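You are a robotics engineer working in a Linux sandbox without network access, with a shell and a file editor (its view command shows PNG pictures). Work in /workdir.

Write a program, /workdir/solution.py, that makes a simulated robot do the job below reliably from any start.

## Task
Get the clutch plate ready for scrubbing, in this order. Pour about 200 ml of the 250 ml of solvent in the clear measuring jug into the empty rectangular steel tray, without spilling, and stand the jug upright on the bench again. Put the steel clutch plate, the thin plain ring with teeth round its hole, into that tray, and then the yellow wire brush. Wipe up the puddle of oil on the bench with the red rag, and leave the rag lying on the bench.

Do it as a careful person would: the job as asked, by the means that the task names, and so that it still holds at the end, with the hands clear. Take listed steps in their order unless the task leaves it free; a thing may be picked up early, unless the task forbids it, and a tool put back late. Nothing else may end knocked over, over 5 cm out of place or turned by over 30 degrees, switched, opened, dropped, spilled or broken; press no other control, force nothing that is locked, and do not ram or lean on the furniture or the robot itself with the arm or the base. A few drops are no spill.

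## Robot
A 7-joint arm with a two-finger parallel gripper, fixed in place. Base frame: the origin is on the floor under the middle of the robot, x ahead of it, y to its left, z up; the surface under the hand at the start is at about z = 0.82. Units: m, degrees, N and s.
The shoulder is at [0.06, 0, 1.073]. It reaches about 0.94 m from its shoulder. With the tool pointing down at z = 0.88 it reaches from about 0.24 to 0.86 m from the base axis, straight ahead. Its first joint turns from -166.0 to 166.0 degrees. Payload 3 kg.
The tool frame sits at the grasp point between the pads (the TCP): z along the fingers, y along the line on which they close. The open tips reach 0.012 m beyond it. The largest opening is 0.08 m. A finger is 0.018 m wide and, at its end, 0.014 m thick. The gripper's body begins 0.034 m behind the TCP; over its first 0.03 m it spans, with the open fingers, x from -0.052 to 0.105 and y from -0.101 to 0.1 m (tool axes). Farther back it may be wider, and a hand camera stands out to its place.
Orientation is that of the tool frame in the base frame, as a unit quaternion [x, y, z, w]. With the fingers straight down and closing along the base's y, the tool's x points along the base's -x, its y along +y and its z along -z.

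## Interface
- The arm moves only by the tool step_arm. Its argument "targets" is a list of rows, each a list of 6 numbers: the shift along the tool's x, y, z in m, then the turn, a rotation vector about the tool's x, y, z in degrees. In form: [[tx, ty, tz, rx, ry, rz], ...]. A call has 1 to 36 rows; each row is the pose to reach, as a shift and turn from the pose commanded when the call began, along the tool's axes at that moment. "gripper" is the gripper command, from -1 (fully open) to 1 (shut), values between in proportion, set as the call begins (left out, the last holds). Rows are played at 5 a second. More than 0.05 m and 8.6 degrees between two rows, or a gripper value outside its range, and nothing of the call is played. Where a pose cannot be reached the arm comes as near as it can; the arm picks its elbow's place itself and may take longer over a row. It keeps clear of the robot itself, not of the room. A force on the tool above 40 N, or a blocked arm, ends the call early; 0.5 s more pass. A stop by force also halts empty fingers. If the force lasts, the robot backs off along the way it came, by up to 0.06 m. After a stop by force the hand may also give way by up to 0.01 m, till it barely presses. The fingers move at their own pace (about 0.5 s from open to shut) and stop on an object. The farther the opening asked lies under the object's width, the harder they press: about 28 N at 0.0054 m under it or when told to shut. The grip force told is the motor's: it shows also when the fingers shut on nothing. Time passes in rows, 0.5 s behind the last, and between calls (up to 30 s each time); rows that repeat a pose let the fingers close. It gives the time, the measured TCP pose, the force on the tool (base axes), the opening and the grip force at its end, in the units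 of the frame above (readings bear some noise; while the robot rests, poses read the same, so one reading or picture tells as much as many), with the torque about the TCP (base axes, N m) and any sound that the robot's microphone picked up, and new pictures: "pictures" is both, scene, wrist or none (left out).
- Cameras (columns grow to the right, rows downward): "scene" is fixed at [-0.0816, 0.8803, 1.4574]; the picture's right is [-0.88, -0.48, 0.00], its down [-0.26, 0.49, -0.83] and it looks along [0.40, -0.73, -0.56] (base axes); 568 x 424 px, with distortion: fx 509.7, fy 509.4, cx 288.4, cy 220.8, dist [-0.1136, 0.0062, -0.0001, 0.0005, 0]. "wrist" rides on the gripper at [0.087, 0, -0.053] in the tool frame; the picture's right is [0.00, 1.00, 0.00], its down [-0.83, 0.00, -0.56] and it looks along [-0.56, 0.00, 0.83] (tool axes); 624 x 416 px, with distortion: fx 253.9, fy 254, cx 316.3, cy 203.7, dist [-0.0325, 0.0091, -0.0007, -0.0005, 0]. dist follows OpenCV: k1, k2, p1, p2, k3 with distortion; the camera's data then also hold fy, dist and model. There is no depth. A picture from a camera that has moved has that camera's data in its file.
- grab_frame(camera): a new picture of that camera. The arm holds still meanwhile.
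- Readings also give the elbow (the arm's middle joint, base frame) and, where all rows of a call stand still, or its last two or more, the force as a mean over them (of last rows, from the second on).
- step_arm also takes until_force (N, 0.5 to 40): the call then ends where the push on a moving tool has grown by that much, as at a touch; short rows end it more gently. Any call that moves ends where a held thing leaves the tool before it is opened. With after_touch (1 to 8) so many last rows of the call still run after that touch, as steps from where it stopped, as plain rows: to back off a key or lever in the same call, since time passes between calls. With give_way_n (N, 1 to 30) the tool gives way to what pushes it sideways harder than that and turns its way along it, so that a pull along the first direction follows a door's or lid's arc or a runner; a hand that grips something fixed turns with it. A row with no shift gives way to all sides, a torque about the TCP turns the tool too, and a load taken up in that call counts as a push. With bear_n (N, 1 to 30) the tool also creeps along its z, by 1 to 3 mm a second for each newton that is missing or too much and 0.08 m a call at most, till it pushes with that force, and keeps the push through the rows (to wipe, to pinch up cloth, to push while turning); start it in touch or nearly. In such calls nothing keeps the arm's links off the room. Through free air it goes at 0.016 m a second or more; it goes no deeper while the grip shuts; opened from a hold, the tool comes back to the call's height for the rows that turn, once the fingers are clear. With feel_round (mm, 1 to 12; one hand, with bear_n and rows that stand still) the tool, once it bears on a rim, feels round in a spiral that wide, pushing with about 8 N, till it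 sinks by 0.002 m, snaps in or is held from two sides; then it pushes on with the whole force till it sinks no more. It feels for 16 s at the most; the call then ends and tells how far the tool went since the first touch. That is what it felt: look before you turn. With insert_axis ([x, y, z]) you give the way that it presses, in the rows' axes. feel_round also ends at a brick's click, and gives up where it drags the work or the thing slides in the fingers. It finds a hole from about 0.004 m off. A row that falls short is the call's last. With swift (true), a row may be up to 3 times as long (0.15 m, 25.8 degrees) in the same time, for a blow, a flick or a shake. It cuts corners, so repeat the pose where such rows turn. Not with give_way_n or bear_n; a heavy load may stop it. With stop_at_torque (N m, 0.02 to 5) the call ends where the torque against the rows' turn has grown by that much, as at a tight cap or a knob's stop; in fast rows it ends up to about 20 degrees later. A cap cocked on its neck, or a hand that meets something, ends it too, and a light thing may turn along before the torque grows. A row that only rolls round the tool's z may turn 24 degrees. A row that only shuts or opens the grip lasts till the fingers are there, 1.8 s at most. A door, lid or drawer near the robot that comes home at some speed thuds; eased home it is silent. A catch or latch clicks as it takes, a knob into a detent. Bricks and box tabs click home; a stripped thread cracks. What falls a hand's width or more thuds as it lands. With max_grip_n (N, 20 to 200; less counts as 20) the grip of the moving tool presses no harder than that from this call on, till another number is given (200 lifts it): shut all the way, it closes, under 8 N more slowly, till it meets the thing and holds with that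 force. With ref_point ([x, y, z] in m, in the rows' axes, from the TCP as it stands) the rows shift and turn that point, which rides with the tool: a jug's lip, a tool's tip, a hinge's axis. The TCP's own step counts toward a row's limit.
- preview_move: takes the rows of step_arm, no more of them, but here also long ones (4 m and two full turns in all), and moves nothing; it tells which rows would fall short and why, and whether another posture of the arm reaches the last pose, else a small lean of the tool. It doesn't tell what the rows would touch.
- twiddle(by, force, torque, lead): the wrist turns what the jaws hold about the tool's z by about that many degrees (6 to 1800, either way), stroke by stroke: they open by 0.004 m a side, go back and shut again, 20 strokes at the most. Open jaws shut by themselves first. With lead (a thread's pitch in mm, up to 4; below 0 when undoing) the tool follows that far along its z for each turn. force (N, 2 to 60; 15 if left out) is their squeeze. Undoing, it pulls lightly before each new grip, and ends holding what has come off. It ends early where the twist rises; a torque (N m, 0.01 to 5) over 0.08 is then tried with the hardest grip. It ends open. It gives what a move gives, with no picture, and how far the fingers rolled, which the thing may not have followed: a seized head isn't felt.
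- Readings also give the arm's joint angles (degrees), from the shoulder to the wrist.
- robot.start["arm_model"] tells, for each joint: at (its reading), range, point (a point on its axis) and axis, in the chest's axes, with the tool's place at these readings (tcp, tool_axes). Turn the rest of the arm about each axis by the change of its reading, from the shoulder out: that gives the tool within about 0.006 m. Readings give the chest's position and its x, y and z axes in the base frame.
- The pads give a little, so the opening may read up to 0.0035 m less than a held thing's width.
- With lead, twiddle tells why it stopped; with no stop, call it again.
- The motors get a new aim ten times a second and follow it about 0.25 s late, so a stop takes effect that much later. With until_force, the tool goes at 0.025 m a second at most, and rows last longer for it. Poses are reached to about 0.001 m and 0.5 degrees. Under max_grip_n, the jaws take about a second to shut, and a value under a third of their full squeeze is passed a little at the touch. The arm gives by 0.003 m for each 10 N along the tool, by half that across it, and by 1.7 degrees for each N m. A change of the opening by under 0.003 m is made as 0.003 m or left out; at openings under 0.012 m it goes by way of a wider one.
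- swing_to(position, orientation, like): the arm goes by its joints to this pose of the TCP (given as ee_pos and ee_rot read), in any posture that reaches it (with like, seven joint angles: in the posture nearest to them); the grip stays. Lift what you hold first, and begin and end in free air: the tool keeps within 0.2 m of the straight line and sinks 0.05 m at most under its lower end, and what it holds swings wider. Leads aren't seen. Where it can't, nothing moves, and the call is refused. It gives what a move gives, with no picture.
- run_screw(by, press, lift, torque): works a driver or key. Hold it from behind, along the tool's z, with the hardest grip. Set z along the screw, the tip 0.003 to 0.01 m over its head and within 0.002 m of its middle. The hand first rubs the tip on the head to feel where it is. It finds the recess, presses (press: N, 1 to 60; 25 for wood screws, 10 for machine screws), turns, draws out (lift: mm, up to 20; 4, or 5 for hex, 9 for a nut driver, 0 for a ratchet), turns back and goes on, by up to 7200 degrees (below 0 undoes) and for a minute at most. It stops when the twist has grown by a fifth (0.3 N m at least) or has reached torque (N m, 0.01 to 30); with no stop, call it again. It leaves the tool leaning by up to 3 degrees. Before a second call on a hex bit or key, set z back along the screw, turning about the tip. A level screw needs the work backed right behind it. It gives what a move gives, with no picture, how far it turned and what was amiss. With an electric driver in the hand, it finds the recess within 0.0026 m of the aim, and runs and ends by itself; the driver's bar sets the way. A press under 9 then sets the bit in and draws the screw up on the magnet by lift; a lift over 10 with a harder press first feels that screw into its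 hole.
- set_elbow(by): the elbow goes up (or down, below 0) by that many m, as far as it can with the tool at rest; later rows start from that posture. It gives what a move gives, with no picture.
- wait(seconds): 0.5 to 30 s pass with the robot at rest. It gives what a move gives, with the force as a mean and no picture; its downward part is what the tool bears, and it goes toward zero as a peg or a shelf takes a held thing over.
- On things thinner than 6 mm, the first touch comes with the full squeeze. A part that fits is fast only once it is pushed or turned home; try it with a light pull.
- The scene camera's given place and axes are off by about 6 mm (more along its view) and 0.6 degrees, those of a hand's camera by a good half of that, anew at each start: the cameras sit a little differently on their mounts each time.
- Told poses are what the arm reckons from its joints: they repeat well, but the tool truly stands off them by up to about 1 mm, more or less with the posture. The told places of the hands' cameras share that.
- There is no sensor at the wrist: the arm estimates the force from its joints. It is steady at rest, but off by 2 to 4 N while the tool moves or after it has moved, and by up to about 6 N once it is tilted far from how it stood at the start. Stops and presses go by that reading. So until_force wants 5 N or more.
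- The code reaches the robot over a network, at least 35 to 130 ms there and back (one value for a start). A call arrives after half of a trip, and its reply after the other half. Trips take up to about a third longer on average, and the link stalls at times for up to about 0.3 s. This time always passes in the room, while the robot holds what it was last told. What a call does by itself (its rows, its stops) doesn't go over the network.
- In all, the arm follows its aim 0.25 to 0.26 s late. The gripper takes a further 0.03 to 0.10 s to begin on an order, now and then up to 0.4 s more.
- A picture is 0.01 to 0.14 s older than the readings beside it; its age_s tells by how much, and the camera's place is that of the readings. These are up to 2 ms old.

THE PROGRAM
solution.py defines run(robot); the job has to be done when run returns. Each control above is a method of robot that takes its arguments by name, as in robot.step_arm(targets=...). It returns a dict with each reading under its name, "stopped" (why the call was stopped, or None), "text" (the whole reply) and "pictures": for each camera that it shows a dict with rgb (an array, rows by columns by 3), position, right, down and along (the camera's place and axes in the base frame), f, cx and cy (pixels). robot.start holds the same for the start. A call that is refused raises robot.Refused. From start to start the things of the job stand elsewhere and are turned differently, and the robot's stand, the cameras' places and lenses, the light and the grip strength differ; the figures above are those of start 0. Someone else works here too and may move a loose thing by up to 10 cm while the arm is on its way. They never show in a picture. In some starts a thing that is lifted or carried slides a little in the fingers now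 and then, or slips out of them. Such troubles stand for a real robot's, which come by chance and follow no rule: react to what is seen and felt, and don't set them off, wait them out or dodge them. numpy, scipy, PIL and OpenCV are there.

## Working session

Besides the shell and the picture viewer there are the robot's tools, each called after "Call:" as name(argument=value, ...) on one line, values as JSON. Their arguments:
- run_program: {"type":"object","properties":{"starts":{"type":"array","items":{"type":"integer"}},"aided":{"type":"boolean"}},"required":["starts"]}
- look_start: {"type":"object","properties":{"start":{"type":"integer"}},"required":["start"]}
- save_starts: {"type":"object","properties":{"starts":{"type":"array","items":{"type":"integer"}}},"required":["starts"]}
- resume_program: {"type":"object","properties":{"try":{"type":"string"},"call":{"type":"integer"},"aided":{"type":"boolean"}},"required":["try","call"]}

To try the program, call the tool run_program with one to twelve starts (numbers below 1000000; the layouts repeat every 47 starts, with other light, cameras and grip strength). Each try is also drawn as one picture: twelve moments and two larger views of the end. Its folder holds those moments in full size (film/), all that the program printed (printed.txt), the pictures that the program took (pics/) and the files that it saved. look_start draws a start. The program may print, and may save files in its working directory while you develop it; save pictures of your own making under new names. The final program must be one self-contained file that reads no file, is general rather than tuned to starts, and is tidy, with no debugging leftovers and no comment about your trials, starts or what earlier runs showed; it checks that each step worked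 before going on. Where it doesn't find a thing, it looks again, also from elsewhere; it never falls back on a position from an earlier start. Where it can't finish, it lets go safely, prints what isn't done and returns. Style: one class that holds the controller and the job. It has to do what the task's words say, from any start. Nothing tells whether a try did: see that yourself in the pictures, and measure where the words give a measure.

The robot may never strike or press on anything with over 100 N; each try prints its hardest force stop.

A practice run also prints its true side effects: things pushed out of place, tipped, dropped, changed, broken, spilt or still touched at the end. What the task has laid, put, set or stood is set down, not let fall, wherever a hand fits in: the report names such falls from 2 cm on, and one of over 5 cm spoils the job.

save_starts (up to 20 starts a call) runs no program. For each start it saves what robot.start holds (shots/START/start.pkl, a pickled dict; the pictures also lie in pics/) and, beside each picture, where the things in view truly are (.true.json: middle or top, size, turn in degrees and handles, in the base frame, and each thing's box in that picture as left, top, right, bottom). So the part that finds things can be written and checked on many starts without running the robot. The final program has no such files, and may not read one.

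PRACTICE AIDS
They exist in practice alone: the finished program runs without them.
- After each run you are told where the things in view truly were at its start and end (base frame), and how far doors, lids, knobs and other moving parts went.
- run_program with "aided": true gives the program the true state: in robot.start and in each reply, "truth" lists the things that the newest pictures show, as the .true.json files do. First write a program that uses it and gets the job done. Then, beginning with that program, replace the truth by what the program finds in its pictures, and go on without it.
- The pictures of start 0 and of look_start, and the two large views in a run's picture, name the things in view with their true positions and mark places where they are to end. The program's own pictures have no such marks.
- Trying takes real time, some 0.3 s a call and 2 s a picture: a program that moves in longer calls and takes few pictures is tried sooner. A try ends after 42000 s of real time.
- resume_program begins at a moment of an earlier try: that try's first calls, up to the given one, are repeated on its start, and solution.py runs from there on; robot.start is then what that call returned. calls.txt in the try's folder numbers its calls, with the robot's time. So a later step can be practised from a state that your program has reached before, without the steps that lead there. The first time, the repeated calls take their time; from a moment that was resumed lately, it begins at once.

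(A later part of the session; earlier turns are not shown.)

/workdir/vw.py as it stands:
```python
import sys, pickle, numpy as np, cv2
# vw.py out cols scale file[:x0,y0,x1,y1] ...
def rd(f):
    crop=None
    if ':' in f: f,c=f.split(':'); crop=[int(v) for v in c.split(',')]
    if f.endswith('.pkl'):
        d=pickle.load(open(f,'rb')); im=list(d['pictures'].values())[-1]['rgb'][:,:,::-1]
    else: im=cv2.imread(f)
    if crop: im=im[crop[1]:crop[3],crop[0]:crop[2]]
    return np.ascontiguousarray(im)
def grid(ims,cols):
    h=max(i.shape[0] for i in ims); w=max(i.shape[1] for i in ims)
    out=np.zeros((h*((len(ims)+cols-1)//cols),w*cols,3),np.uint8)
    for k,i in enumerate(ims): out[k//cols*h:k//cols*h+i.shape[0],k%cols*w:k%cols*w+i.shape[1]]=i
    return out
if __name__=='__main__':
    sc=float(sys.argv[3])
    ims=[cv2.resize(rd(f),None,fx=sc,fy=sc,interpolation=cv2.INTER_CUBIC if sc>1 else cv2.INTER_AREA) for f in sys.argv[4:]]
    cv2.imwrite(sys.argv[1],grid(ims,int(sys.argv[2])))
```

```bash
cd /workdir && cat src/d_arm.py src/z_dev.py src/z_dump.py
```

```text
# ---------------------------------------------------------------- the arm and the room it needs

def arm_model(start):
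    model, chest, place = start["arm_model"], np.array(start["chest axes"]), np.array(start["chest position"])
    low, high = np.array(model["range"]).T
    axes = np.array(model["axis"]) @ chest
    return SimpleNamespace(at=np.array(model["at"]), low=low, high=high,
                           points=np.array(model["point"]) @ chest + place,
                           axes=axes / np.linalg.norm(axes, axis=1)[:, None],
                           tcp=np.array(model["tcp"]) @ chest + place,
                           tool=Rotation.from_matrix((np.array(model["tool_axes"]) @ chest).T).as_matrix())


def forward(arm, joints):
    """The tool's pose at these joint angles, and how it moves with each of them."""
    rotation, shift, points, axes = np.eye(3), np.zeros(3), [], []
    turns = Rotation.from_rotvec(arm.axes * (joints - arm.at)[:, None], degrees=True).as_matrix()
    for point, axis, own in zip(arm.points, arm.axes, turns):
        points.append(rotation @ point + shift)
        axes.append(rotation @ axis)
        rotation = rotation @ own
        shift = points[-1] - rotation @ point
    tcp = rotation @ arm.tcp + shift
    return tcp, rotation @ arm.tool, np.c_[np.cross(axes, tcp - np.array(points)), 0.3 * np.array(axes)].T


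def twist_of(pose, middle=45.0):
    """How far the hand is turned from pointing away from the robot, within half a turn of middle."""
    return (heading(pose[1][:, 1]) - 90 - bearing(pose[0]) - middle + 180) % 360 - 180 + middle


def posture(arm, pose):
    """Joint angles that reach a pose, elbow up and clear of their limits; None if there are none."""
    middle, half = (arm.high + arm.low) / 2, (arm.high - arm.low) / 2
    for swivel in (0, 50, -50):
        joints = np.clip([bearing(pose[0]) - swivel, 10, swivel, 115, 0, 70, -twist_of(pose)], arm.low, arm.high)
        for _ in range(40):
            tcp, tool, jacobian = forward(arm, joints)
            error = np.r_[pose[0] - tcp, 0.3 * Rotation.from_matrix(pose[1] @ tool.T).as_rotvec()]
            inverse = jacobian.T @ np.linalg.inv(jacobian @ jacobian.T + 1e-4 * np.eye(6))
            share = (joints - middle) / half
            comfort = -0.3 * share ** 5 * [1, 1, 1, 0.2, 1, 1, 1] - 0.1 * share * [0, 0, 1, 0, 0, 0, 0]
            change = inverse @ error + (np.eye(7) - inverse @ jacobian) @ comfort
            joints = np.clip(joints + np.degrees(change) / max(1, abs(change).max() / 0.3), arm.low, arm.high)
            if abs(change).max() < 0.004:
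                break
        spare = half - abs(joints - middle) - [4, 4, 4, 1.5, 4, 4, 4]
        if np.linalg.norm(error) < 0.0015 and spare.min() > 0 and joints[3] > 36:
            return joints
        if np.linalg.norm(pose[0] - SHOULDER - BENCH * UP) > 0.75 and abs(joints[6] - middle[6]) < 140:
            break


def fingers_down(yaw, outward=0.0, place=None):
    """Tool rotation with the camera behind (seen along yaw), the fingertips leaning away from the robot."""
    away = turn("z", bearing(place)) if outward else np.eye(3)
    return away @ turn("y", -outward) @ away.T @ turn("z", yaw) @ DOWN


def camera_pose(place, distance, yaw, dip):
    """Tool pose from which the camera looks at a place, along yaw and down by dip."""
    rotation = turn("z", yaw) @ turn("y", dip - CAMERA_DIP) @ DOWN
    return place - distance * (turn("z", yaw) @ turn("y", dip))[:, 0] - rotation @ CAMERA, rotation


def raised(pose, by):
    return pose[0] + by * UP, pose[1]


def hold_of(tool, thing):
    """A thing's frame in the tool's."""
    return tool[1].T @ (thing[0] - tool[0]), tool[1].T @ thing[1]


def tool_for(thing, hold):
    """The tool pose that puts a held thing at a pose."""
    rotation = thing[1] @ hold[1].T
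    return thing[0] - rotation @ hold[0], rotation


def placed(points, pose):
    return points @ pose[1].T + pose[0]


def hand_points(opening):
    body = lattice(np.linspace(-0.052, 0.105, 10), np.linspace(-0.101, 0.101, 12), [-0.034, -0.12])
    fingers = [[x, side * (opening / 2 + out), z] for x, side in product((-0.009, 0.009), (-1, 1))
               for out, z in ((0.014, 0.0), (0.024, -0.012), (0.036, -0.024))]
    return np.vstack([body, fingers])


def tip_depth(rotation, opening):
    """How far under the TCP the lowest corner of the fingertips is."""
    return abs(rotation[2]) @ [0.009, opening / 2 + 0.014, 0.012]


def beside_tray(points, tray):
    """Distance of points from the tray's outer edge as seen from above, below 0 inside."""
    over = abs((points - tray.place) @ turn("z", tray.yaw)[:, :2]) - (TRAY_HALF - TRAY_CORNER)
    return np.linalg.norm(np.maximum(over, 0), axis=-1) + np.minimum(over.max(-1), 0) - TRAY_CORNER


def pouring_pose(spot, yaw, tilt):
    """The jug with its lip over a spot, as low as the tray's rim lets it be."""
    rotation = turn("z", yaw) @ turn("y", tilt)
    origin = spot - rotation @ [JUG_LIP, 0, JUG_HEIGHT]
    origin[2] = BENCH + TRAY_HEIGHT + 0.02 - (JUG_POINTS @ rotation[2]).min()
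    return origin, rotation


def blend(start, goal, twists, fractions):
    """Poses between two others: round the shoulder, with the wrist turning between given twists."""
    ends = []
    for (place, rotation), twist in zip((start, goal), twists):
        lean = Rotation.from_matrix(turn("z", -bearing(place) - twist) @ rotation @ DOWN).as_rotvec()
        ends.append([bearing(place), np.hypot(*(place - SHOULDER)[:2]), place[2], twist, *lean])
    return [(SHOULDER + turn("z", angle) @ [radius, 0, height],
             turn("z", angle + twist) @ Rotation.from_rotvec(lean).as_matrix() @ DOWN)
            for angle, radius, height, twist, *lean in np.c_[1 - fractions, fractions] @ np.array(ends)]


def apart(first, second):
    """Distance and angle between two poses."""
    return (np.linalg.norm(first[0] - second[0]),
            np.degrees(Rotation.from_matrix(first[1].T @ second[1]).magnitude()))


def aloft(pose):
    """The nearest pose that is high over everything and well within reach."""
    radius = np.clip(np.hypot(*(pose[0] - SHOULDER)[:2]), 0.3, 0.62)
    return SHOULDER + turn("z", bearing(pose[0])) @ [radius, 0, max(pose[0][2], 1.08)], pose[1]



# ---- development hooks (not part of the final program)
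import pickle, sys, traceback
class Dev(Job):
    def __init__(s, robot):
        super().__init__(robot); s.log=[]; s.ev=[]
    def say(s,*a): s.ev.append('%5.0f '%s.state['time_s']+' '.join(str(np.round(x,3).tolist()) if isinstance(x,(np.ndarray,float)) else str(x) for x in a))
    def who(s): return '/'.join(f.name for f in traceback.extract_stack()[:-2] if f.name not in ('run','<module>','<genexpr>','<listcomp>','<lambda>') and hasattr(Job,f.name))
    def look(s):
        d=s.robot.grab_frame(camera='wrist'); pic=d['pictures']['wrist']
        tr=d.get('truth')
        s.log.append(dict(tag=s.who(),pic=pic,truth=tr,pose=s.pose,width=s.state['width'],mount=s.mount.copy(),lie=None if s.lie is None else s.lie.copy(),jug=s.jug,tray=s.tray,time=s.state['time_s'],force=s.state['grasp_force']))
        s.say('look',len(s.log)-1,s.who())
        return remount(make_view(pic,s.state['width']),s.mount)
    def move(s,goal,*a,**k):
        ok=super().move(goal,*a,**k)
        if not ok: s.say('  move-fail',s.who(),s.pose[0],goal[0],'w',s.state['width'],(s.state['stopped'] or '')[:70])
        return ok
    def in_reach(s,c):
        ok=super().in_reach(c)
        if not ok: s.say('  short',s.who(),c[-1][0],round(twist_of(c[-1])),s.state['joint angles'])
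        return ok
    def shut(s,**k):
        super().shut(**k); s.say('shut',s.pose[0],round(twist_of(s.pose)),'w',s.state['width'],s.state['grasp_force'])
    def open(s,o):
        if s.load is not None: s.say('open',s.pose[0],round(twist_of(s.pose)),'w',s.state['width'])
        super().open(o)
    def check_lie(s,*a):
        super().check_lie(*a)
        R=s.pose[1]@held_jug(s.lie)[1]; tr=[t['tilt'] for t in (s.log[-1]['truth'] or []) if t['name']=='measuring jug']
        s.say('  lie',s.lie,'tilt %.1f'%np.degrees(np.arccos(R[2,2])),'true',tr)
def run(robot):
    j=Dev(robot)
    try: j.run()
    finally:
        pickle.dump(j.log,open('log.pkl','wb')); open('events.txt','w').write('\n'.join(j.ev)+'\n')
class Dump(Dev):
    def pour(s,t):
        t=(74,76,78,80)[int(abs(s.robot.start['ee_pos'][0])*1e4)%4]; s.say('POUR',t); super().pour(t)
    def run(s):
        super().run()
        try:
            s.take_jug(); spot=on_bench(s.jug.place); yaw=bearing(spot)+100
            s.travel(s.pouring_tool(spot,yaw,40)); s.move(s.pouring_tool(spot,yaw,100),spin=15); s.robot.wait(seconds=5); s.say('dumped',s.pose[1][2,2])
        except Exception as e: print('dump failed',e)
Dev=Dump
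```

```bash
cd /workdir && sed -n 1,400p src/e_job.py
```

```text
# ---------------------------------------------------------------- the controller and the job

class Job:
    """Moves the arm, looks for the things and does the steps of the job, checking each."""

    def __init__(self, robot):
        self.robot, self.state, self.arm = robot, robot.start, arm_model(robot.start)
        self.mount = np.zeros(6)            # correction of the wrist camera's told place
        self.views, self.surveys = [], 0    # the latest pictures of the whole bench
        self.bench = self.tray = self.jug = None
        self.load = None                    # points of the held thing, in the tool frame
        self.lie = None                     # how the jug lies in the fingers, while it is held

    def run(self):
        steps = [("pour the solvent and stand the jug up", self.pour_solvent),
                 ("put the plate into the tray", self.put_plate_in_tray),
                 ("put the brush into the tray", self.put_brush_in_tray),
                 ("wipe up the oil", self.wipe_oil)]
        for number, (_, step) in enumerate(steps):
            try:
                step()
            except (RuntimeError, self.robot.Refused) as trouble:
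                self.let_go()
                print(f"Not done: {'; '.join(name for name, _ in steps[number:])} ({trouble}).")
                return
        self.travel(aloft(self.pose))
        print("The job is done.")

    def let_go(self):
        """Sets down whatever is held and takes the hand clear."""
        try:
            if self.lie is not None:
                self.stand_jug([self.jug.place])
            elif self.load is not None:
                self.lower((on_bench(self.pose[0], 0.012), self.pose[1]))
                self.open(0.06)
            self.travel(aloft(self.pose))
        except (RuntimeError, self.robot.Refused) as trouble:
            print(f"The hand is not clear ({trouble}).")

    # ------------------------------------------------------------ moving

    @property
    def pose(self):
        return np.array(self.state["ee_pos"]), Rotation.from_quat(self.state["ee_rot"]).as_matrix()

    def rows(self, poses):
        shifts = [hold_of(self.pose, pose) for pose in poses]
        return [[*shift.tolist(), *Rotation.from_matrix(rotation).as_rotvec(degrees=True).tolist()]
                for shift, rotation in shifts]

    def legs(self, corners):
        """The stretches from here through the corners, as arguments for blend."""
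        start, twist = self.pose, twist_of(self.pose, -self.state["joint angles"][6])
        for goal in corners:
            near = twist_of(goal, twist)
            twists = twist, near if abs(near - twist) < 20 else twist_of(goal)
            yield start, goal, twists
            start, twist = goal, twists[1]

    def in_reach(self, corners):
        fractions = np.linspace(0, 1, 1 + min(6, 36 // len(corners)))[1:]
        poses = [pose for leg in self.legs(corners) for pose in blend(*leg, fractions)]
        return "short" not in self.robot.preview_move(targets=self.rows(poses))["text"]

    def move(self, goal, speed=0.22, spin=38.0, **options):
        """Eases the tool to a pose at these top speeds; tells whether it got there unhindered."""
        leg = next(self.legs([goal]))
        probes = blend(*leg, np.linspace(0, 1, 13))
        length, angle = 12 * np.max([apart(*pair) for pair in zip(probes, probes[1:])], 0)
        count = max(1, int(np.ceil(8 * max(length / speed, angle / spin))))
        calls = int(np.ceil(count / 36))
        eased = (1 - np.cos(np.linspace(0, np.pi, 1 + int(np.ceil(count / calls)))[1:])) / 2
        for call in range(calls):
            self.state = self.robot.step_arm(targets=self.rows(blend(*leg, (call + eased) / calls)), **options)
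            if self.state["stopped"]:
                return False
        distance, angle = apart(self.pose, goal)
        return distance < 0.012 and angle < 4

    def lower(self, goal, force=6.0):
        """Goes slowly to a pose, or till the tool touches; gives the distance that is left."""
        self.move(goal, speed=0.025, until_force=force)
        return apart(self.pose, goal)[0]

    def clearance(self, pose, opening, load=None):
        """Least height of the hand, and of its load, over the bench, the tray and the standing jug."""
        points = hand_points(opening)
        points = placed(points if load is None else np.vstack([points, load]), pose)
        ground = np.full(len(points), BENCH)
        if self.tray:
            ground += TRAY_HEIGHT * np.clip(np.minimum(1 + (beside_tray(points, self.tray) + 0.016) / 0.008, 1), 0, 1) \
                * (beside_tray(points, self.tray) < 0.008)
        if self.jug and self.lie is None:
            x, y, _ = ((points - self.jug.place) @ turn("z", self.jug.yaw)).T
            ground[(np.hypot(x, y) < 0.085) | (np.hypot(x + 0.085, y) < 0.04)] = BENCH + JUG_HEIGHT
        return (points[:, 2] - ground).min()

    def route(self, goal, margin=0.025):
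        """The corners of a low way to a pose: up or down, across above everything, and on to it."""
        start = self.pose
        level = min(start[0][2], goal[0][2])
        ends = [raised(pose, level - pose[0][2]) for pose in (start, goal)]
        across = blend(*list(self.legs(ends))[1], np.linspace(0, 1, 25))
        lift = max(0, margin - min(self.clearance(pose, self.state["width"], self.load) for pose in across))
        return [raised(pose, lift) for pose in ends] + [goal]

    def follow(self, corners, **speeds):
        return all(apart(self.pose, corner)[0] < 0.002 and apart(self.pose, corner)[1] < 0.7
                   or self.move(corner, **speeds) for corner in corners)

    def travel(self, goal, **speeds):
        corners = self.route(goal)
        return self.in_reach(corners) and self.follow(corners, **speeds)

    def fly(self, goal):
        """Takes the empty hand to a pose, by way of a comfortable posture high above the bench."""
        place, rotation = aloft(goal)
        joints = posture(self.arm, (place, rotation))
        if joints is not None and abs(joints - self.state["joint angles"]).max() > 45:
            self.travel(aloft(self.pose))
            try:
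                if self.pose[0][2] > 1.06:
                    self.state = self.robot.swing_to(position=place.tolist(), like=joints.tolist(),
                                                     orientation=Rotation.from_matrix(rotation).as_quat().tolist())
            except self.robot.Refused:
                pass
        return self.travel(goal)

    def open(self, opening):
        self.state = self.robot.step_arm(targets=[[0] * 6] * 3, gripper=1 - opening / 0.04)
        self.load = self.lie = None

    def shut(self, **options):
        self.state = self.robot.step_arm(targets=[[0] * 6] * 5, gripper=1, **options)

    def holds(self, widths):
        return widths[0] < self.state["width"] < widths[1]

    def reachable(self, options, hover):
        """The poses among (cost, pose) pairs that the arm reaches, also from above, cheapest first."""
        for _, pose in sorted(options, key=lambda option: option[0]):
            if posture(self.arm, pose) is not None and posture(self.arm, raised(pose, hover)) is not None:
                yield pose

    # ------------------------------------------------------------ looking

    def look(self):
        picture = self.robot.grab_frame(camera="wrist")["pictures"]["wrist"]
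        return remount(make_view(picture, self.state["width"]), self.mount)

    def inspect(self, place, side=0, distance=0.3, dip=72):
        """A view of a place, from as near to the wanted direction as the arm gets."""
        for aside, tipped in product((0, 30, -30), (0, -12, 12, -24)):
            pose = camera_pose(place, distance, bearing(place) + side + aside, dip + tipped)
            if posture(self.arm, pose) is not None and self.clearance(pose, 0.08) > 0.03 and self.fly(pose):
                return self.look()
        raise RuntimeError("no pose to look from")

    def survey(self):
        """Pictures of the whole bench, each time from other places."""
        self.open(0.08)
        angles = np.arange(-50, 71, 30) + (0, 12, -12)[self.surveys % 3]
        self.views = []
        for number, angle in enumerate(sorted(angles, reverse=bool(bearing(self.pose[0]) > 10))):
            radius, height, dip = ((0.33, 1.32, 72), (0.42, 1.29, 62))[(number + self.surveys) % 2]
            if self.fly(camera_pose(SHOULDER + turn("z", angle) @ [radius, 0, height], 0, angle, dip)):
                self.views.append(self.look())
        if not self.views:
            raise RuntimeError("no pose to look from")
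        if not self.surveys:
            self.mount = calibrate(self.views)
        self.surveys += 1
        self.bench = find_bench(self.views)

    def search(self, finder, name):
        """Finds a thing in the latest pictures of the whole bench, or else in new ones."""
        for attempt in range(4):
            if attempt or not self.views:
                self.survey()
            found = self.bench is not None and finder(self.views, self.bench)
            if found:
                return found
        raise RuntimeError(f"the {name} is not to be seen")

    def locate(self, finder, name, near=None):
        """Finds a thing in a close view: near a place, from several sides, or else anywhere."""
        for attempt in range(3):
            if attempt:
                self.survey()
            if attempt or near is None:
                near = self.search(finder, name).place
            for side in (0, 70, -70):
                found = finder([self.inspect(near, side)], region_round(near, 0.17))
                if found:
                    return found
        raise RuntimeError(f"the {name} is not to be seen")

    # ------------------------------------------------------------ pouring

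    def pour_solvent(self):
        self.survey()
        self.measure_jug(self.search(find_jug, "jug").place)
        self.tray = self.locate(find_tray, "tray")
        places = self.places_for_jug()
        self.take_jug()
        self.pour(POUR_TILT)
        self.stand_jug(places)

    def measure_jug(self, near):
        """Finds the jug from three sides; these pictures also refine the camera's place."""
        for _ in range(3):
            views = [self.inspect(on_bench(near, 0.07), side, 0.32, dip) for side, dip in ((0, 80), (90, 62), (-80, 62))]
            self.mount = calibrate(self.views + views)
            jug = find_jug(views, region_round(near, 0.17))
            if jug:
                self.jug = jug
                return
            self.survey()
            near = self.search(find_jug, "jug").place
        raise RuntimeError("the jug is not to be seen")

    def places_for_jug(self):
        """Bare places near the jug's own, where it is not in the way of the later steps."""
        area = chart_of(self.views, self.bench)
        vacated = np.linalg.norm(area.grid - self.jug.place, axis=-1) < 0.08
        room = room_in(area, area.inside & morph(bare_wood(area) | vacated, cv2.MORPH_CLOSE, 3))[::8, ::8]
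        places = area.grid[::8, ::8][room > 0.075]
        cost = np.linalg.norm(places - self.jug.place, axis=1) + 3 * np.maximum(0.1 - room[room > 0.075], 0)
        cost += 5 * np.maximum(abs(np.hypot(*(places - SHOULDER)[:, :2].T) - 0.52) - 0.14, 0)
        for thing in [self.tray] + [finder(self.views, self.bench) for finder in (find_plate, find_brush, find_puddle)]:
            if thing:
                cost += 5 * np.maximum(0.26 - np.linalg.norm(places - thing.place, axis=1), 0)
        return [*places[np.argsort(cost)[:3]], self.jug.place]

    def jug_grip(self, aside=0, outward=0):
        place = placed(JUG_GRIP, (self.jug.place, turn("z", self.jug.yaw)))
        return place, fingers_down(self.jug.yaw + aside, outward, place)

    def take_jug(self):
        """Grips the handle from above, looking on the way down whether the jug is still there."""
        for _ in range(5):
            self.open(0.07)
            style = next((style for style in product((0, 6, -6), (0, -4, -8, -12, 6))
                          if posture(self.arm, self.jug_grip(*style)) is not None), (0, 0))
            there = self.fly(raised(self.jug_grip(*style), 0.1))
            for height in (0.045, 0.0):
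                jug = there and refit_jug(self.look(), self.jug)
                if jug:
                    self.jug = jug
                    goal = raised(self.jug_grip(*style), height)
                there = jug and (self.move(goal) if height else self.lower(goal) < 0.004)
            if there:
                self.shut()
                if self.holds(HANDLE_WIDTHS):
                    self.lie = np.array([-np.degrees(np.arcsin(self.pose[1][2, 0])), 0, 0, 0])
                    self.check_lie([5, 12, 0.004, 0.004])
                    self.move(raised(self.pose, 0.08), speed=0.05)
                    self.lie[0] += 15
                    self.check_lie([25, 3, 0.004, 0.006])
                    return
                self.open(0.07)
            self.move(raised(self.pose, max(0, 1.06 - self.pose[0][2])))
            self.measure_jug(self.jug.place)
        raise RuntimeError("the jug's handle could not be gripped")

    def check_lie(self, spans=(8, 2, 0.002, 0.006)):
        """Sees how the jug lies in the fingers now, for it sags and may slide."""
        if not self.holds(HANDLE_WIDTHS):
            self.load = self.lie = None
            raise RuntimeError("the jug has slipped out of the fingers")
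        lie, support = fit_held_jug(self.look(), self.pose, self.lie, spans)
        if support > 0.3:
            self.lie = lie
        self.load = placed(JUG_POINTS, held_jug(self.lie))

    def pouring_tool(self, spot, yaw, tilt):
        return tool_for(pouring_pose(spot, yaw, tilt), held_jug(self.lie))

    def plan_pour(self):
        """A spot over the tray and a direction for the spout that the arm can manage."""
        toward = unit(on_bench(SHOULDER) - self.tray.place)
        for nearer, side in product((0, 0.03), (100, 120, 80, -90, -70, 140, 60, -110, 160, 40, -50, 180)):
            yaw = bearing(self.tray.place) + side
            spot = self.tray.place + nearer * toward - 0.015 * turn("z", yaw)[:, 0]
            poses = [self.pouring_tool(spot, yaw, tilt) for tilt in (CARRY_TILT, 60, POUR_TILT + 8)]
            if all(posture(self.arm, pose) is not None for pose in poses) \
                    and self.in_reach(self.route(poses[0]) + poses[1:]):
                return spot, yaw
        raise RuntimeError("the tray is out of reach for pouring")

    def pour(self, last_tilt):
        """Tips the jug over the tray as far as the tilt at which the rest stays in it."""
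        spot, yaw = self.plan_pour()
        if not self.travel(self.pouring_tool(spot, yaw, CARRY_TILT), speed=0.12, spin=25):
            raise RuntimeError("the jug did not get to the tray")
        for tilt, spin in ((50, 10), (last_tilt - 10, 5), (last_tilt - 4, 4), (last_tilt, 3)):
            self.check_lie()
            if not self.move(self.pouring_tool(spot, yaw, tilt), spin=spin):
                raise RuntimeError("the jug could not be tipped")
        self.state = self.robot.wait(seconds=3)
        self.check_lie()
        self.move(self.pouring_tool(spot, yaw, CARRY_TILT), spin=20)

    def stand_jug(self, places):
        for place, side in product(places, (90, 45, 135, 0, -60, 180)):
            frame = place, turn("z", bearing(place) + side)
            above = raised(tool_for(frame, held_jug(self.lie)), 0.03)
            if posture(self.arm, above) is not None and self.travel(above, speed=0.15, spin=30):
                break
        else:
            raise RuntimeError("there is no way to stand the jug up")
        self.check_lie([15, 2, 0.004, 0.008])
        goal = tool_for(frame, held_jug(self.lie))
        self.move(raised(goal, 0.015), speed=0.05, spin=10)
        self.lower(raised(goal, -0.001), 5)
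        self.open(0.07)
        self.jug = SimpleNamespace(place=place, yaw=heading(frame[1][:, 0]))
        self.move(raised(self.pose, 0.045), speed=0.08)
        self.move(raised(self.jug_grip(), 0.05))
        self.look()
        self.move(raised(self.pose, 0.08))

    # ------------------------------------------------------------ the plate and the brush

    def put_plate_in_tray(self):
        def grips(plate):
            for yaw, side, outward in product(range(0, 360, 15), (-1, 1), (0, -8, 12, 24)):
                rotation = fingers_down(yaw, outward, plate.place)
                if abs(rotation[2, 1]) < 0.03:
                    place = plate.place + side * (PLATE_RADIUS + PLATE_HOLE) / 2 * rotation[:, 1]
                    yield abs(outward) / 5, (place + tip_depth(rotation, 0.046) * UP, rotation)

        self.put_in_tray(SimpleNamespace(
            name="plate", find=find_plate, grips=grips, opening=0.046, widths=(0.024, 0.033), touch=True,
            points=PLATE_POINTS, yaws=range(0, 360, 15), room=np.array([0.03, 0.0, 0.0]),
            find_in_tray=lambda views, region: find_plate(views, region, TRAY_FLOOR + 0.002, 0.6)))

    def put_brush_in_tray(self):
        def grips(brush):
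            for flip, along, roll, outward in product((0, 180), (0, -0.02, 0.02), (0, -7, 7, -14, 14), (0, -5, -10, 12, 24)):
                rotation = fingers_down(brush.yaw + flip, outward, brush.place) @ turn("x", roll)
                place = brush.place + along * turn("z", brush.yaw)[:, 0]
                cost = 40 * abs(along) + abs(roll) / 10 + abs(outward) / 5
                yield cost, (place + (tip_depth(rotation, 0.04) + 0.003) * UP, rotation)

        self.put_in_tray(SimpleNamespace(
            name="brush", find=find_brush, grips=grips, opening=0.04, widths=(0.008, 0.024), touch=False,
            points=BRUSH_POINTS, yaws=(0, 180), room=np.array([0.0, 0.03, 0.0]),
            find_in_tray=lambda views, region: find_brush(views, region, TRAY_FLOOR + BRUSH_BACK)))

    def put_in_tray(self, kind):
        near = None
        for _ in range(6):
            thing = self.locate(kind.find, kind.name, near)
            hold = self.pick_up(kind, thing)
            if hold:
                self.lay_in_tray(kind, hold)
            near = on_bench(self.pose[0])
            self.open(0.08) if self.pose[0][2] > BENCH + 0.09 else None
            if hold and self.is_in_tray(kind):
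                return
        raise RuntimeError(f"the {kind.name} did not get into the tray")

    def pick_up(self, kind, thing):
        """Grips a thing and gives its frame in the tool's; None if it was moved or missed."""
        options = [(cost + 600 * max(0, 0.006 - self.clearance(pose, kind.opening)) + abs(twist_of(pose) - 45) / 200, pose)
                   for cost, pose in kind.grips(thing)]
        grip = next((pose for pose in self.reachable(options, 0.11) if self.fly(raised(pose, 0.11))), None)
        if grip is None:
            raise RuntimeError(f"the {kind.name} is out of reach")
        again = kind.find([self.look()], region_round(thing.place, 0.02))
        if not again or abs((again.yaw - thing.yaw + 90) % 180 - 90) > 8:
            return None
        grip = grip[0] + again.place - thing.place, grip[1]
        self.open(kind.opening)
        if self.move(raised(grip, 0.025)) and self.lower(raised(grip, -0.003 * kind.touch)) < 0.007:
            self.shut()
            across = self.pose[1][:, 1]
            along = unit(np.cross(across, UP))
            hold = hold_of(self.pose, (again.place, np.c_[along, across, np.cross(along, across)]))
            if self.holds(kind.widths):
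                self.load = placed(kind.points, hold)
                self.move(raised(self.pose, 0.03), speed=0.05)
                if self.holds(kind.widths):
                    return hold
        self.open(kind.opening)
        self.move(raised(self.pose, 0.1))
        return None

    def lay_in_tray(self, kind, hold):
        """Lowers the held thing into the tray as far as the hand fits, and lets go."""
        options, tray, away = [], turn("z", self.tray.yaw), turn("z", bearing(self.tray.place))
        for yaw, shift, outward in product(kind.yaws, (0, -0.5, 0.5, -1, 1), (0, 4, 8)):
            place = self.tray.place + tray @ (shift * kind.room) + (TRAY_FLOOR + 0.002) * UP
            pose = tool_for((place, away @ turn("y", -outward) @ away.T @ turn("z", self.tray.yaw + yaw)), hold)
            lift = max(0.002 - self.clearance(pose, kind.opening), place[2] - placed(self.load, pose)[:, 2].min())
            options.append((100 * lift + abs(shift) / 3 + outward / 5 + abs(twist_of(pose) - 45) / 400, raised(pose, lift)))
        for pose in self.reachable(options, 0.08):
```

```bash
cd /workdir && sed -n 400,900p src/e_job.py; cat lg.py t7.py vt.py truthlib.py
```

```text
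        for pose in self.reachable(options, 0.08):
            corners = self.route(raised(pose, 0.02), 0.015)
            if self.in_reach(corners + [pose]):
                if self.follow(corners, speed=0.15, spin=30):
                    self.lower(pose)
                elif self.holds(kind.widths):
                    raise RuntimeError(f"the {kind.name} met something on its way")
                self.open(kind.opening)
                self.move(raised(self.pose, 0.1))
                return
        raise RuntimeError("the tray is out of reach")

    def is_in_tray(self, kind):
        for side in (0, 70):
            view = self.inspect(self.tray.place, side)
            self.tray = find_tray([view], region_round(self.tray.place, 0.12)) or self.tray
            thing = kind.find_in_tray([view], region_round(self.tray.place, 0.09))
            if thing and beside_tray(thing.place, self.tray) < -0.02:
                return True
        return False

    # ------------------------------------------------------------ wiping

    def wipe_oil(self):
        self.survey()
        puddle = self.locate(find_puddle, "puddle")
        place, near = puddle.place, None
        for _ in range(6):
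            rag = self.locate(find_rag, "rag", near)
            if self.pinch_rag(rag):
                self.rub(puddle) and self.park_rag(place)
                self.open(0.08)
            near = on_bench(self.pose[0])
            self.move(raised(self.pose, 0.1))
            rest = find_puddle([self.inspect(place, 0, 0.24)], region_round(place, 0.1), 0.00005)
            if not rest:
                return
        raise RuntimeError("some oil is left")

    def pinch_rag(self, rag):
        options = []
        for cell, depth in zip(rag.cells[::23], rag.depth[::23]):
            for twist, outward in [(t, 0) for t in range(-90, 181, 30)] + [(180, 15), (180, 30)]:
                if depth > 0.045:
                    rotation = fingers_down(bearing(cell) + twist, outward, cell)
                    pose = on_bench(cell, 0.002 + tip_depth(rotation, 0.08)), rotation
                    if self.clearance(pose, 0.08) > 0.004:
                        options.append((100 * max(0, 0.085 - depth) + outward / 10 + 5 * np.hypot(*cell[:2])
                                        + abs(twist) / 200, pose))
        grip = next((pose for pose in self.reachable(options, 0.06) if self.fly(raised(pose, 0.06))), None)
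        if grip is None:
            raise RuntimeError("the rag is out of reach")
        self.move(raised(grip, 0.015))
        self.lower(raised(grip, -0.008))
        self.state = self.robot.step_arm(targets=[[0] * 6] * 3, bear_n=12)
        self.shut(bear_n=12)
        self.move(raised(self.pose, 0.03), speed=0.04)
        self.load = np.zeros((1, 3))
        if not self.holds(RAG_WIDTHS):
            self.open(0.08)
        return self.load is not None

    def drag(self, goal):
        """Pulls the rag over the bench to a pose, round the tray."""
        above = on_bench(goal[0], 0.045), goal[1]
        corners = [(on_bench(self.pose[0], 0.045), self.pose[1]), above]
        way = blend(*list(self.legs(corners))[1], np.linspace(0, 1, 15))
        place, rotation = min(way, key=lambda pose: beside_tray(pose[0], self.tray))
        gap = beside_tray(place, self.tray)
        if gap < 0.045:
            corners.insert(1, (place + (0.08 - gap) * unit(on_bench(place) - self.tray.place), rotation))
        if not self.follow(corners, speed=0.12, spin=30):
            return False
        self.move(raised(goal, 0.012))
        self.lower(raised(goal, -0.008))
        return self.holds(RAG_WIDTHS)

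    def rub(self, puddle):
        """Presses the rag on the bench and runs it over the puddle, lane by lane."""
        plans = []
        for yaw in range(0, 360, 10):
            rotation, middle = fingers_down(yaw), on_bench(puddle.place, 0.014)
            x, y, _ = ((puddle.cells - puddle.place) @ rotation).T
            lanes = [[(middle + rotation @ [across, along, 0], rotation) for along in (y.min() - 0.03, y.max() + 0.03)]
                     for across in np.linspace(x.min(), x.max(), 13)[1:-1]]
            lanes = [lane for lane in lanes if min(self.clearance(pose, 0.0) for pose in lane) > 0.004]
            if lanes:
                plans.append((-len(lanes) + abs(twist_of(lanes[0][0])) / 100, lanes))
        for _, lanes in sorted(plans, key=lambda plan: plan[0]):
            if all(posture(self.arm, pose) is not None for pose in lanes[0] + lanes[-1]):
                break
        else:
            raise RuntimeError("the puddle is out of reach")
        first = int(apart(self.pose, lanes[0][1])[0] < apart(self.pose, lanes[0][0])[0])
        corners = [pose for number, lane in enumerate(np.linspace(0, len(lanes) - 1, 4).round().astype(int))
                   for pose in lanes[lane][::1 if number % 2 == first else -1]]
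        if not self.drag(corners[0]):
            return False
        for place, rotation in corners[1:]:
            self.move((np.r_[place[:2], self.pose[0][2]], rotation), speed=0.08, bear_n=8)
            if not self.holds(RAG_WIDTHS):
                return False
        return True

    def park_rag(self, puddle):
        """Leaves the rag on a bare part of the bench, well away from where the puddle was."""
        area = chart_of(self.views, self.bench, step=0.005)
        free = morph(bare_wood(area) | (area.red > 0.1) | (area.yellow > 0), cv2.MORPH_CLOSE, 5)
        places, room = area.grid[::4, ::4].reshape(-1, 3), room_in(area, area.inside & free)[::4, ::4].ravel()
        options = []
        for place, space in zip(places[room > 0.06], room[room > 0.06]):
            pose = on_bench(place, 0.014), fingers_down(bearing(place))
            distance = np.linalg.norm(place - puddle)
            if 0.2 < distance < 0.4 and self.clearance(pose, 0.08) > 0.004:
                options.append((abs(distance - 0.26) + 2 * max(0, 0.15 - space), pose))
        goal = next(self.reachable(options, 0.1), None)
        if goal is None:
            raise RuntimeError("there is no room for the rag")
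        return self.drag(goal)


def run(robot):
    Job(robot).run()
import pickle,glob,sys,numpy as np,cv2
from vw import grid as tile
import vt
G=vt.load('a_head','b_vision','c_find','d_arm','e_job'); globals().update(G)
np.set_printoptions(precision=2,suppress=True,linewidth=200)
def log(run): return pickle.load(open(glob.glob(f'runs/{run}/log.pkl')[0],'rb'))
def view(e):
    v=remount(make_view(e['pic'],e['width']),e['mount']); v.rgb=e['pic']['rgb']; return v
def thing(e,n):
    return next((t for t in e['truth'] or [] if t['name']==n),None)
def draw(v,pts=None,crop=(0,0,624,416),k=1,boost=1):
    im=v.rgb[crop[1]:crop[3],crop[0]:crop[2],::-1].astype(np.float32)
    if boost!=1: im=(im-im.mean((0,1)))*boost+128
    im=cv2.resize(np.clip(im,0,255).astype(np.uint8),None,fx=k,fy=k,interpolation=cv2.INTER_CUBIC if k>1 else cv2.INTER_AREA)
    if pts is not None:
        for p in project(v,pts)[0]: cv2.circle(im,tuple(int(round(x)) for x in (p-crop[:2]+.5)*k-.5),1,(0,0,255),-1)
    return im
if __name__=='__main__':
    # lg.py run cols scale idx...
    L=log(sys.argv[1]); cv2.imwrite('tmp/a.png',tile([draw(view(L[int(i)]),k=float(sys.argv[3])) for i in sys.argv[4:]],int(sys.argv[2])))
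from lg import *
def truelie(e):
    j=thing(e,'measuring jug')
    if not j or 'handles' not in j: return None
    p,R=e['pose']; c=np.array(j['centre']); h=np.array(j['handles'][0])
    # tool pitch about its closing axis
    y=R[:,1]; f=unit(np.cross(y,UP)); pitch=np.degrees(np.arctan2(-R[:,2]@f,-R[2,2]))
    d=h-c; ang=np.degrees(np.arctan2(d[2],-d@f))-np.degrees(np.arctan2(.008,.0805))
    tilt=j['tilt']*np.sign(ang if abs(ang)>.6 else 1)
    sag=tilt-pitch; Rh=DOWN@turn('y',sag)
    g=Rh.T@(-(R.T@(c-p)))+[-.0145,0,.072]
    return sag,ang-pitch,(g-JUG_GRIP)*1000,pitch
if __name__=='__main__':
  for r in sys.argv[1:]:
    print(r,[e['force'] for e in log(r) if e['lie'] is not None][:1])
    for i,e in enumerate(log(r)):
        if e['lie'] is not None and truelie(e): s,a,g,pt=truelie(e); print('  %2d t%4.0f sag %5.1f %5.1f'%(i,e['time'],s,a),g.round(1),'pitch %.1f'%pt)
import numpy as np, cv2, pickle, time, importlib, sys
from dv import data
from vw import grid as tile
STARTS=[2,5,6,0,47,3,4,11,17,18,21,30,33,46,42]
def load(*parts):
    g={}
    exec(compile(''.join(open(f'src/{p}.py').read() for p in parts),'sol','exec'),g); return g
def tru(s):
    d=data(s); T={}
    for k in d:
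        for t in d[k]['truth']: T[t['name']]=t
    return T
def jugtruth(T):
    j=T['measuring jug']; a=np.radians(j['yaw']); return np.r_[np.array(j['centre'][:2])-0.0145*np.array([np.cos(a),np.sin(a)]),(j['yaw']+360)%360-180]
def wrap(a,m=360): return (a+m/2)%m-m/2
def views(g,s,cal=True):
    d=data(s); V={}
    for k in d:
        if k!='start': v=g['make_view'](d[k]['pictures']['wrist'],0.08); v.rgb=d[k]['pictures']['wrist']['rgb']; V[k]=v
    if cal:
        try: M=pickle.load(open('mounts.pkl','rb'))
        except Exception: M={}
        if s not in M:
            M[s]=g['calibrate']([V[k] for k in V if k[0] in 'sj' and k!='jlow']); pickle.dump(M,open('mounts.pkl','wb'))
        for v in V.values(): g['remount'](v,M[s])
    return V
def cm(x,k): return cv2.applyColorMap(np.clip(128+x*k,0,255).astype(np.uint8),cv2.COLORMAP_TURBO)
import json,pickle,numpy as np
def truth(s):
    T={}
    for c in ('scene','wrist'):
        for t in json.load(open(f'shots/{s}/pics/000_{c}.true.json'))['things']:
            T.setdefault(t['name'],t)
    return T
def start(s): return pickle.load(open(f'shots/{s}/start.pkl','rb'))
```

```bash
cd /workdir && cat runs/016_start1/events.txt | head -70; python3 t7.py 016_start1 016_start2 016_start3 016_start4 016_start6 016_start7 016_start8 2>&1 | head -90
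```

```text
    4 look 0 pour_solvent/survey
    8 look 1 pour_solvent/survey
   12 look 2 pour_solvent/survey
   15 look 3 pour_solvent/survey
   19 look 4 pour_solvent/survey
   26 look 5 pour_solvent/measure_jug/inspect
   30 look 6 pour_solvent/measure_jug/inspect
   35 look 7 pour_solvent/measure_jug/inspect
   42 look 8 pour_solvent/locate/inspect
   54 look 9 pour_solvent/take_jug
   55 look 10 pour_solvent/take_jug
   61 shut [0.402, 0.318, 0.939] 90 w 0.022 29.1
   61 look 11 pour_solvent/take_jug/check_lie/check_lie
   61   lie [0.667, 0.0, 0.001, -0.001] tilt 0.7 true [0]
   64 look 12 pour_solvent/take_jug/check_lie/check_lie
   64   lie [13.0, -1.333, 0.003, 0.005] tilt 12.8 true [14]
   64 POUR 76
   74 look 13 pour_solvent/pour/pour/check_lie/check_lie
   74   lie [13.667, -2.0, 0.005, 0.008] tilt 39.0 true [39]
   77 look 14 pour_solvent/pour/pour/check_lie/check_lie
   77   lie [15.667, -1.0, 0.005, 0.004] tilt 51.9 true [50]
   82 look 15 pour_solvent/pour/pour/check_lie/check_lie
   82   lie [16.5, -1.333, 0.007, 0.003] tilt 66.7 true [64]
   85 look 16 pour_solvent/pour/pour/check_lie/check_lie
   85   lie [16.333, -0.333, 0.007, 0.004] tilt 72.1 true [70]
   92 look 17 pour_solvent/pour/pour/check_lie/check_lie
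   92   lie [17.333, -1.333, 0.004, -0.001] tilt 77.0 true [74]
  106 look 18 pour_solvent/stand_jug/check_lie/check_lie
  106   lie [14.667, -0.333, 0.001, -0.001] tilt 2.7 true [3]
  110   move-fail pour_solvent/stand_jug/lower [0.375, 0.53, 0.94] [0.375, 0.53, 0.937] w 0.022 stopped in row 6: the force on the tool changed by as much as was aske
  110 open [0.375, 0.53, 0.94] 99 w 0.022
  114 look 19 pour_solvent/stand_jug
  123 look 20 put_plate_in_tray/put_in_tray/locate/inspect
  127 look 21 put_plate_in_tray/put_in_tray/pick_up
  133   move-fail put_plate_in_tray/put_in_tray/pick_up/lower [0.647, -0.128, 0.832] [0.647, -0.127, 0.829] w 0.046 stopped in row 9: the force on the tool changed by as much as was aske
  134 shut [0.647, -0.128, 0.832] 42 w 0.029 29.5
  136   move-fail put_plate_in_tray/put_in_tray/pick_up [0.646, -0.128, 0.848] [0.647, -0.128, 0.862] w 0.0 stopped in row 3: the held thing left the tool; the commanded pose is 
  136 open [0.646, -0.128, 0.848] 42 w 0.0
  144 look 22 put_plate_in_tray/put_in_tray/locate/inspect
  149 look 23 put_plate_in_tray/put_in_tray/pick_up
  154   move-fail put_plate_in_tray/put_in_tray/pick_up/lower [0.648, -0.128, 0.832] [0.648, -0.127, 0.829] w 0.046 stopped in row 9: the force on the tool changed by as much as was aske
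  156 shut [0.648, -0.128, 0.832] 42 w 0.029 28.8
  168 open [0.697, 0.281, 0.844] 51 w 0.029
  177 look 24 put_plate_in_tray/put_in_tray/is_in_tray/inspect
  184 look 25 put_brush_in_tray/put_in_tray/locate/inspect
  190 look 26 put_brush_in_tray/put_in_tray/pick_up
  197 shut [0.282, 0.298, 0.835] 87 w 0.014 29.2
  200   move-fail put_brush_in_tray/put_in_tray/lay_in_tray/follow [0.283, 0.297, 0.904] [0.282, 0.297, 0.905] w 0.0 stopped in row 3: the held thing left the tool; the commanded pose is 
  200 open [0.283, 0.297, 0.904] 87 w 0.0
  211 look 27 put_brush_in_tray/put_in_tray/is_in_tray/inspect
  218 look 28 put_brush_in_tray/put_in_tray/is_in_tray/inspect
  224 look 29 put_brush_in_tray/put_in_tray/locate/inspect
  230 look 30 put_brush_in_tray/put_in_tray/pick_up
  237 shut [0.307, 0.288, 0.836] 87 w 0.014 29.0
  248 open [0.66, 0.291, 0.844] 109 w 0.014
  260 look 31 put_brush_in_tray/put_in_tray/is_in_tray/inspect
  266 look 32 wipe_oil/survey
  270 look 33 wipe_oil/survey
  274 look 34 wipe_oil/survey
  277 look 35 wipe_oil/survey
  281 look 36 wipe_oil/survey
  289 look 37 wipe_oil/locate/inspect
  293 look 38 wipe_oil/locate/inspect
  305   move-fail wipe_oil/pinch_rag/lower [0.855, 0.113, 0.834] [0.854, 0.113, 0.826] w 0.08 stopped in row 7: the force on the tool changed by as much as was aske
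  313 shut [0.856, 0.112, 0.834] -30 w 0.004 4.2
  323   move-fail wipe_oil/rub/drag/lower [0.649, 0.097, 0.836] [0.649, 0.097, 0.826] w 0.002 stopped in row 6: the force on the tool changed by as much as was aske
  346   move-fail wipe_oil/park_rag/drag/lower [0.848, 0.045, 0.837] [0.848, 0.045, 0.826] w 0.002 stopped in row 6: the force on the tool changed by as much as was aske
  346 open [0.848, 0.045, 0.837] 0 w 0.002
  358 look 39 wipe_oil/inspect
  365 look 40 take_jug
016_start1 [29.1]
  11 t  61 sag  -0.0  -0.8 [ 1.2 -0.5 -0.6] pitch 0.0
  12 t  64 sag  14.2  13.3 [0.9 0.6 0. ] pitch -0.2
  13 t  74 sag  13.7  13.6 [0.8 0.6 2.1] pitch 25.3
  14 t  77 sag  13.8  13.9 [1.6 0.4 1.7] pitch 36.2
  15 t  82 sag  13.8  13.8 [1.1 0.2 1.4] pitch 50.2
  16 t  85 sag  14.3  13.4 [ 0.1 -0.2  0.8] pitch 55.7
  17 t  92 sag  14.4  13.5 [0.3 0.  0.6] pitch 59.6
  18 t 106 sag  14.3  13.8 [ 0.8 -0.3  0.8] pitch -17.3
  42 t 372 sag  -0.0  -0.7 [ 1.3  0.4 -0.5] pitch 0.0
  43 t 376 sag  -0.1  -0.8 [ 1.6 -0.  -0.3] pitch 0.1
016_start2 [32.0]
  11 t  60 sag  -0.1  -0.8 [ 1.1  0.3 -1. ] pitch 0.1
  12 t  63 sag   0.9  -0.1 [ 0.5  0.3 -1. ] pitch 0.1
  13 t  78 sag  15.9  14.3 [-0.4  0.4 -0.5] pitch 36.1
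  14 t  80 sag  15.7  15.1 [-0.6  0.3  0.3] pitch 40.3
  15 t  82 sag  15.3  15.3 [0.4 0.2 1.3] pitch 45.7
  16 t  85 sag  15.8  14.8 [-0.7  0.8 -0.3] pitch 52.2
  17 t  92 sag  15.1  14.7 [0.6 0.1 1. ] pitch 55.9
  18 t 105 sag  15.6  15.2 [0.1 0.5 0.4] pitch -16.6
  40 t 319 sag  -0.2  -0.9 [ 0.7  1.  -1.3] pitch 0.2
  41 t 323 sag  -0.3  -0.2 [ 1.8  1.2 -0.5] pitch 0.3
016_start3 [37.3]
  11 t  59 sag  -0.1  -0.8 [-0.8 -0.5 -1.6] pitch 0.1
  12 t  63 sag  -0.3  -0.3 [-0.4  0.  -0.2] pitch 0.3
  13 t  76 sag   0.0  -0.1 [-0.5  0.8 -0.5] pitch 37.0
  14 t  78 sag   0.7  -0.1 [-1.2  0.2 -2.1] pitch 45.3
  15 t  84 sag   0.8  -0.2 [-0.8  0.3 -2.4] pitch 62.2
  16 t  87 sag   0.8   0.2 [-0.6 -0.  -2.2] pitch 67.2
  17 t  94 sag   0.2  -0.6 [-0.4  0.4 -1.7] pitch 71.8
  18 t 108 sag   0.3  -0.2 [-0.7  0.  -0.9] pitch -3.3
  36 t 296 sag   0.0  -0.7 [-0.3  1.5 -1.4] pitch -0.0
  37 t 300 sag   0.0  -0.0 [-0.9  1.3 -0.2] pitch -0.0
016_start4 [35.8]
  14 t  78 sag   4.0   5.3 [  5.7 -11.8   1.7] pitch -6.0
  15 t  82 sag  10.1   6.8 [ 1.9 -9.6 -3.5] pitch -6.1
  16 t  97 sag   6.7   6.2 [ 5.2 -9.7  1. ] pitch 30.3
  17 t  99 sag   6.8   6.4 [ 4.7 -9.   1.1] pitch 40.2
  18 t 105 sag   6.5   6.3 [ 4.8 -9.7  1.3] pitch 57.5
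  19 t 108 sag   6.4   5.9 [ 5.7 -9.3  2. ] pitch 62.6
  20 t 115 sag   7.0   6.2 [ 4.4 -9.2  0.6] pitch 68.0
  21 t 129 sag   6.6   6.6 [ 5.2 -9.4  1. ] pitch -8.6
  39 t 306 sag   0.2  -0.4 [ 1.9  1.4 -0.5] pitch -0.2
  40 t 310 sag   0.1  -0.6 [2.3 1.7 0.1] pitch -0.1
016_start6 [33.1]
  11 t  58 sag  -0.1  -0.8 [ 1.4 -0.7 -1.2] pitch 0.1
  12 t  62 sag   2.0   1.5 [ 1.6 -0.1 -1.1] pitch -0.0
  13 t  77 sag   1.6   1.1 [ 2.2  0.8 -0.7] pitch 35.4
  14 t  79 sag   1.6   1.2 [1.6 0.7 0.2] pitch 45.4
  15 t  84 sag   2.3   1.7 [ 1.9  1.1 -0.8] pitch 58.7
  16 t  88 sag   2.1   1.0 [ 1.9  1.  -1. ] pitch 65.9
  17 t  94 sag   2.5   1.5 [ 1.7  1.  -1.6] pitch 68.5
  18 t 106 sag   2.2   1.4 [ 2.4  1.2 -0.2] pitch -4.2
  36 t 290 sag  -0.0  -0.7 [-0.7  0.  -0.9] pitch 0.0
  37 t 294 sag  -0.1  -0.1 [-0.5 -0.4 -0.1] pitch 0.1
016_start7 [43.8]
  11 t  61 sag   0.4  -0.3 [ 3.2  0.4 -0.7] pitch -0.4
  12 t  64 sag   0.1   0.1 [4.3 0.8 0.1] pitch -0.1
  13 t  81 sag   0.5  -0.2 [4.4 0.8 0.1] pitch 37.5
  14 t  83 sag   0.3   0.3 [4.5 0.1 0.5] pitch 46.7
  15 t  90 sag   0.4  -0.0 [4.3 0.  0.3] pitch 66.6
  16 t  94 sag   0.9   0.2 [ 4.3  0.6 -0. ] pitch 72.1
  17 t 101 sag   0.4   0.3 [ 4.6 -0.   0.5] pitch 76.6
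  18 t 115 sag   1.1   0.1 [ 3.5  0.8 -0.9] pitch -5.1
  44 t 382 sag   0.1  -0.6 [ 1.4 -0.4 -0.8] pitch -0.1
  45 t 385 sag   0.0   0.0 [ 1.8 -0.9  0.3] pitch 0.0
016_start8 [28.3]
  11 t  60 sag  -0.0  -0.7 [ 2.   1.6 -0.7] pitch 0.0
  12 t  63 sag  14.7  14.0 [-0.1  0.6  0.7] pitch 0.3
  13 t  76 sag  15.4  14.6 [ 0.7  0.  -0. ] pitch 22.6
  14 t  78 sag  15.0  14.9 [0.9 0.4 1.1] pitch 32.0
  15 t  84 sag  14.6  14.5 [ 0.7 -0.2  0.8] pitch 48.4
  16 t  87 sag  15.0  14.7 [ 1.3 -0.4  0.4] pitch 54.0
  17 t  94 sag  14.9  14.5 [0.7 0.5 0.6] pitch 58.1
  18 t 106 sag  15.6  14.8 [ 0.3 -0.5  0.7] pitch -17.6
  36 t 293 sag  -0.0  -0.7 [ 2.2 -0.1 -0.6] pitch 0.0
```

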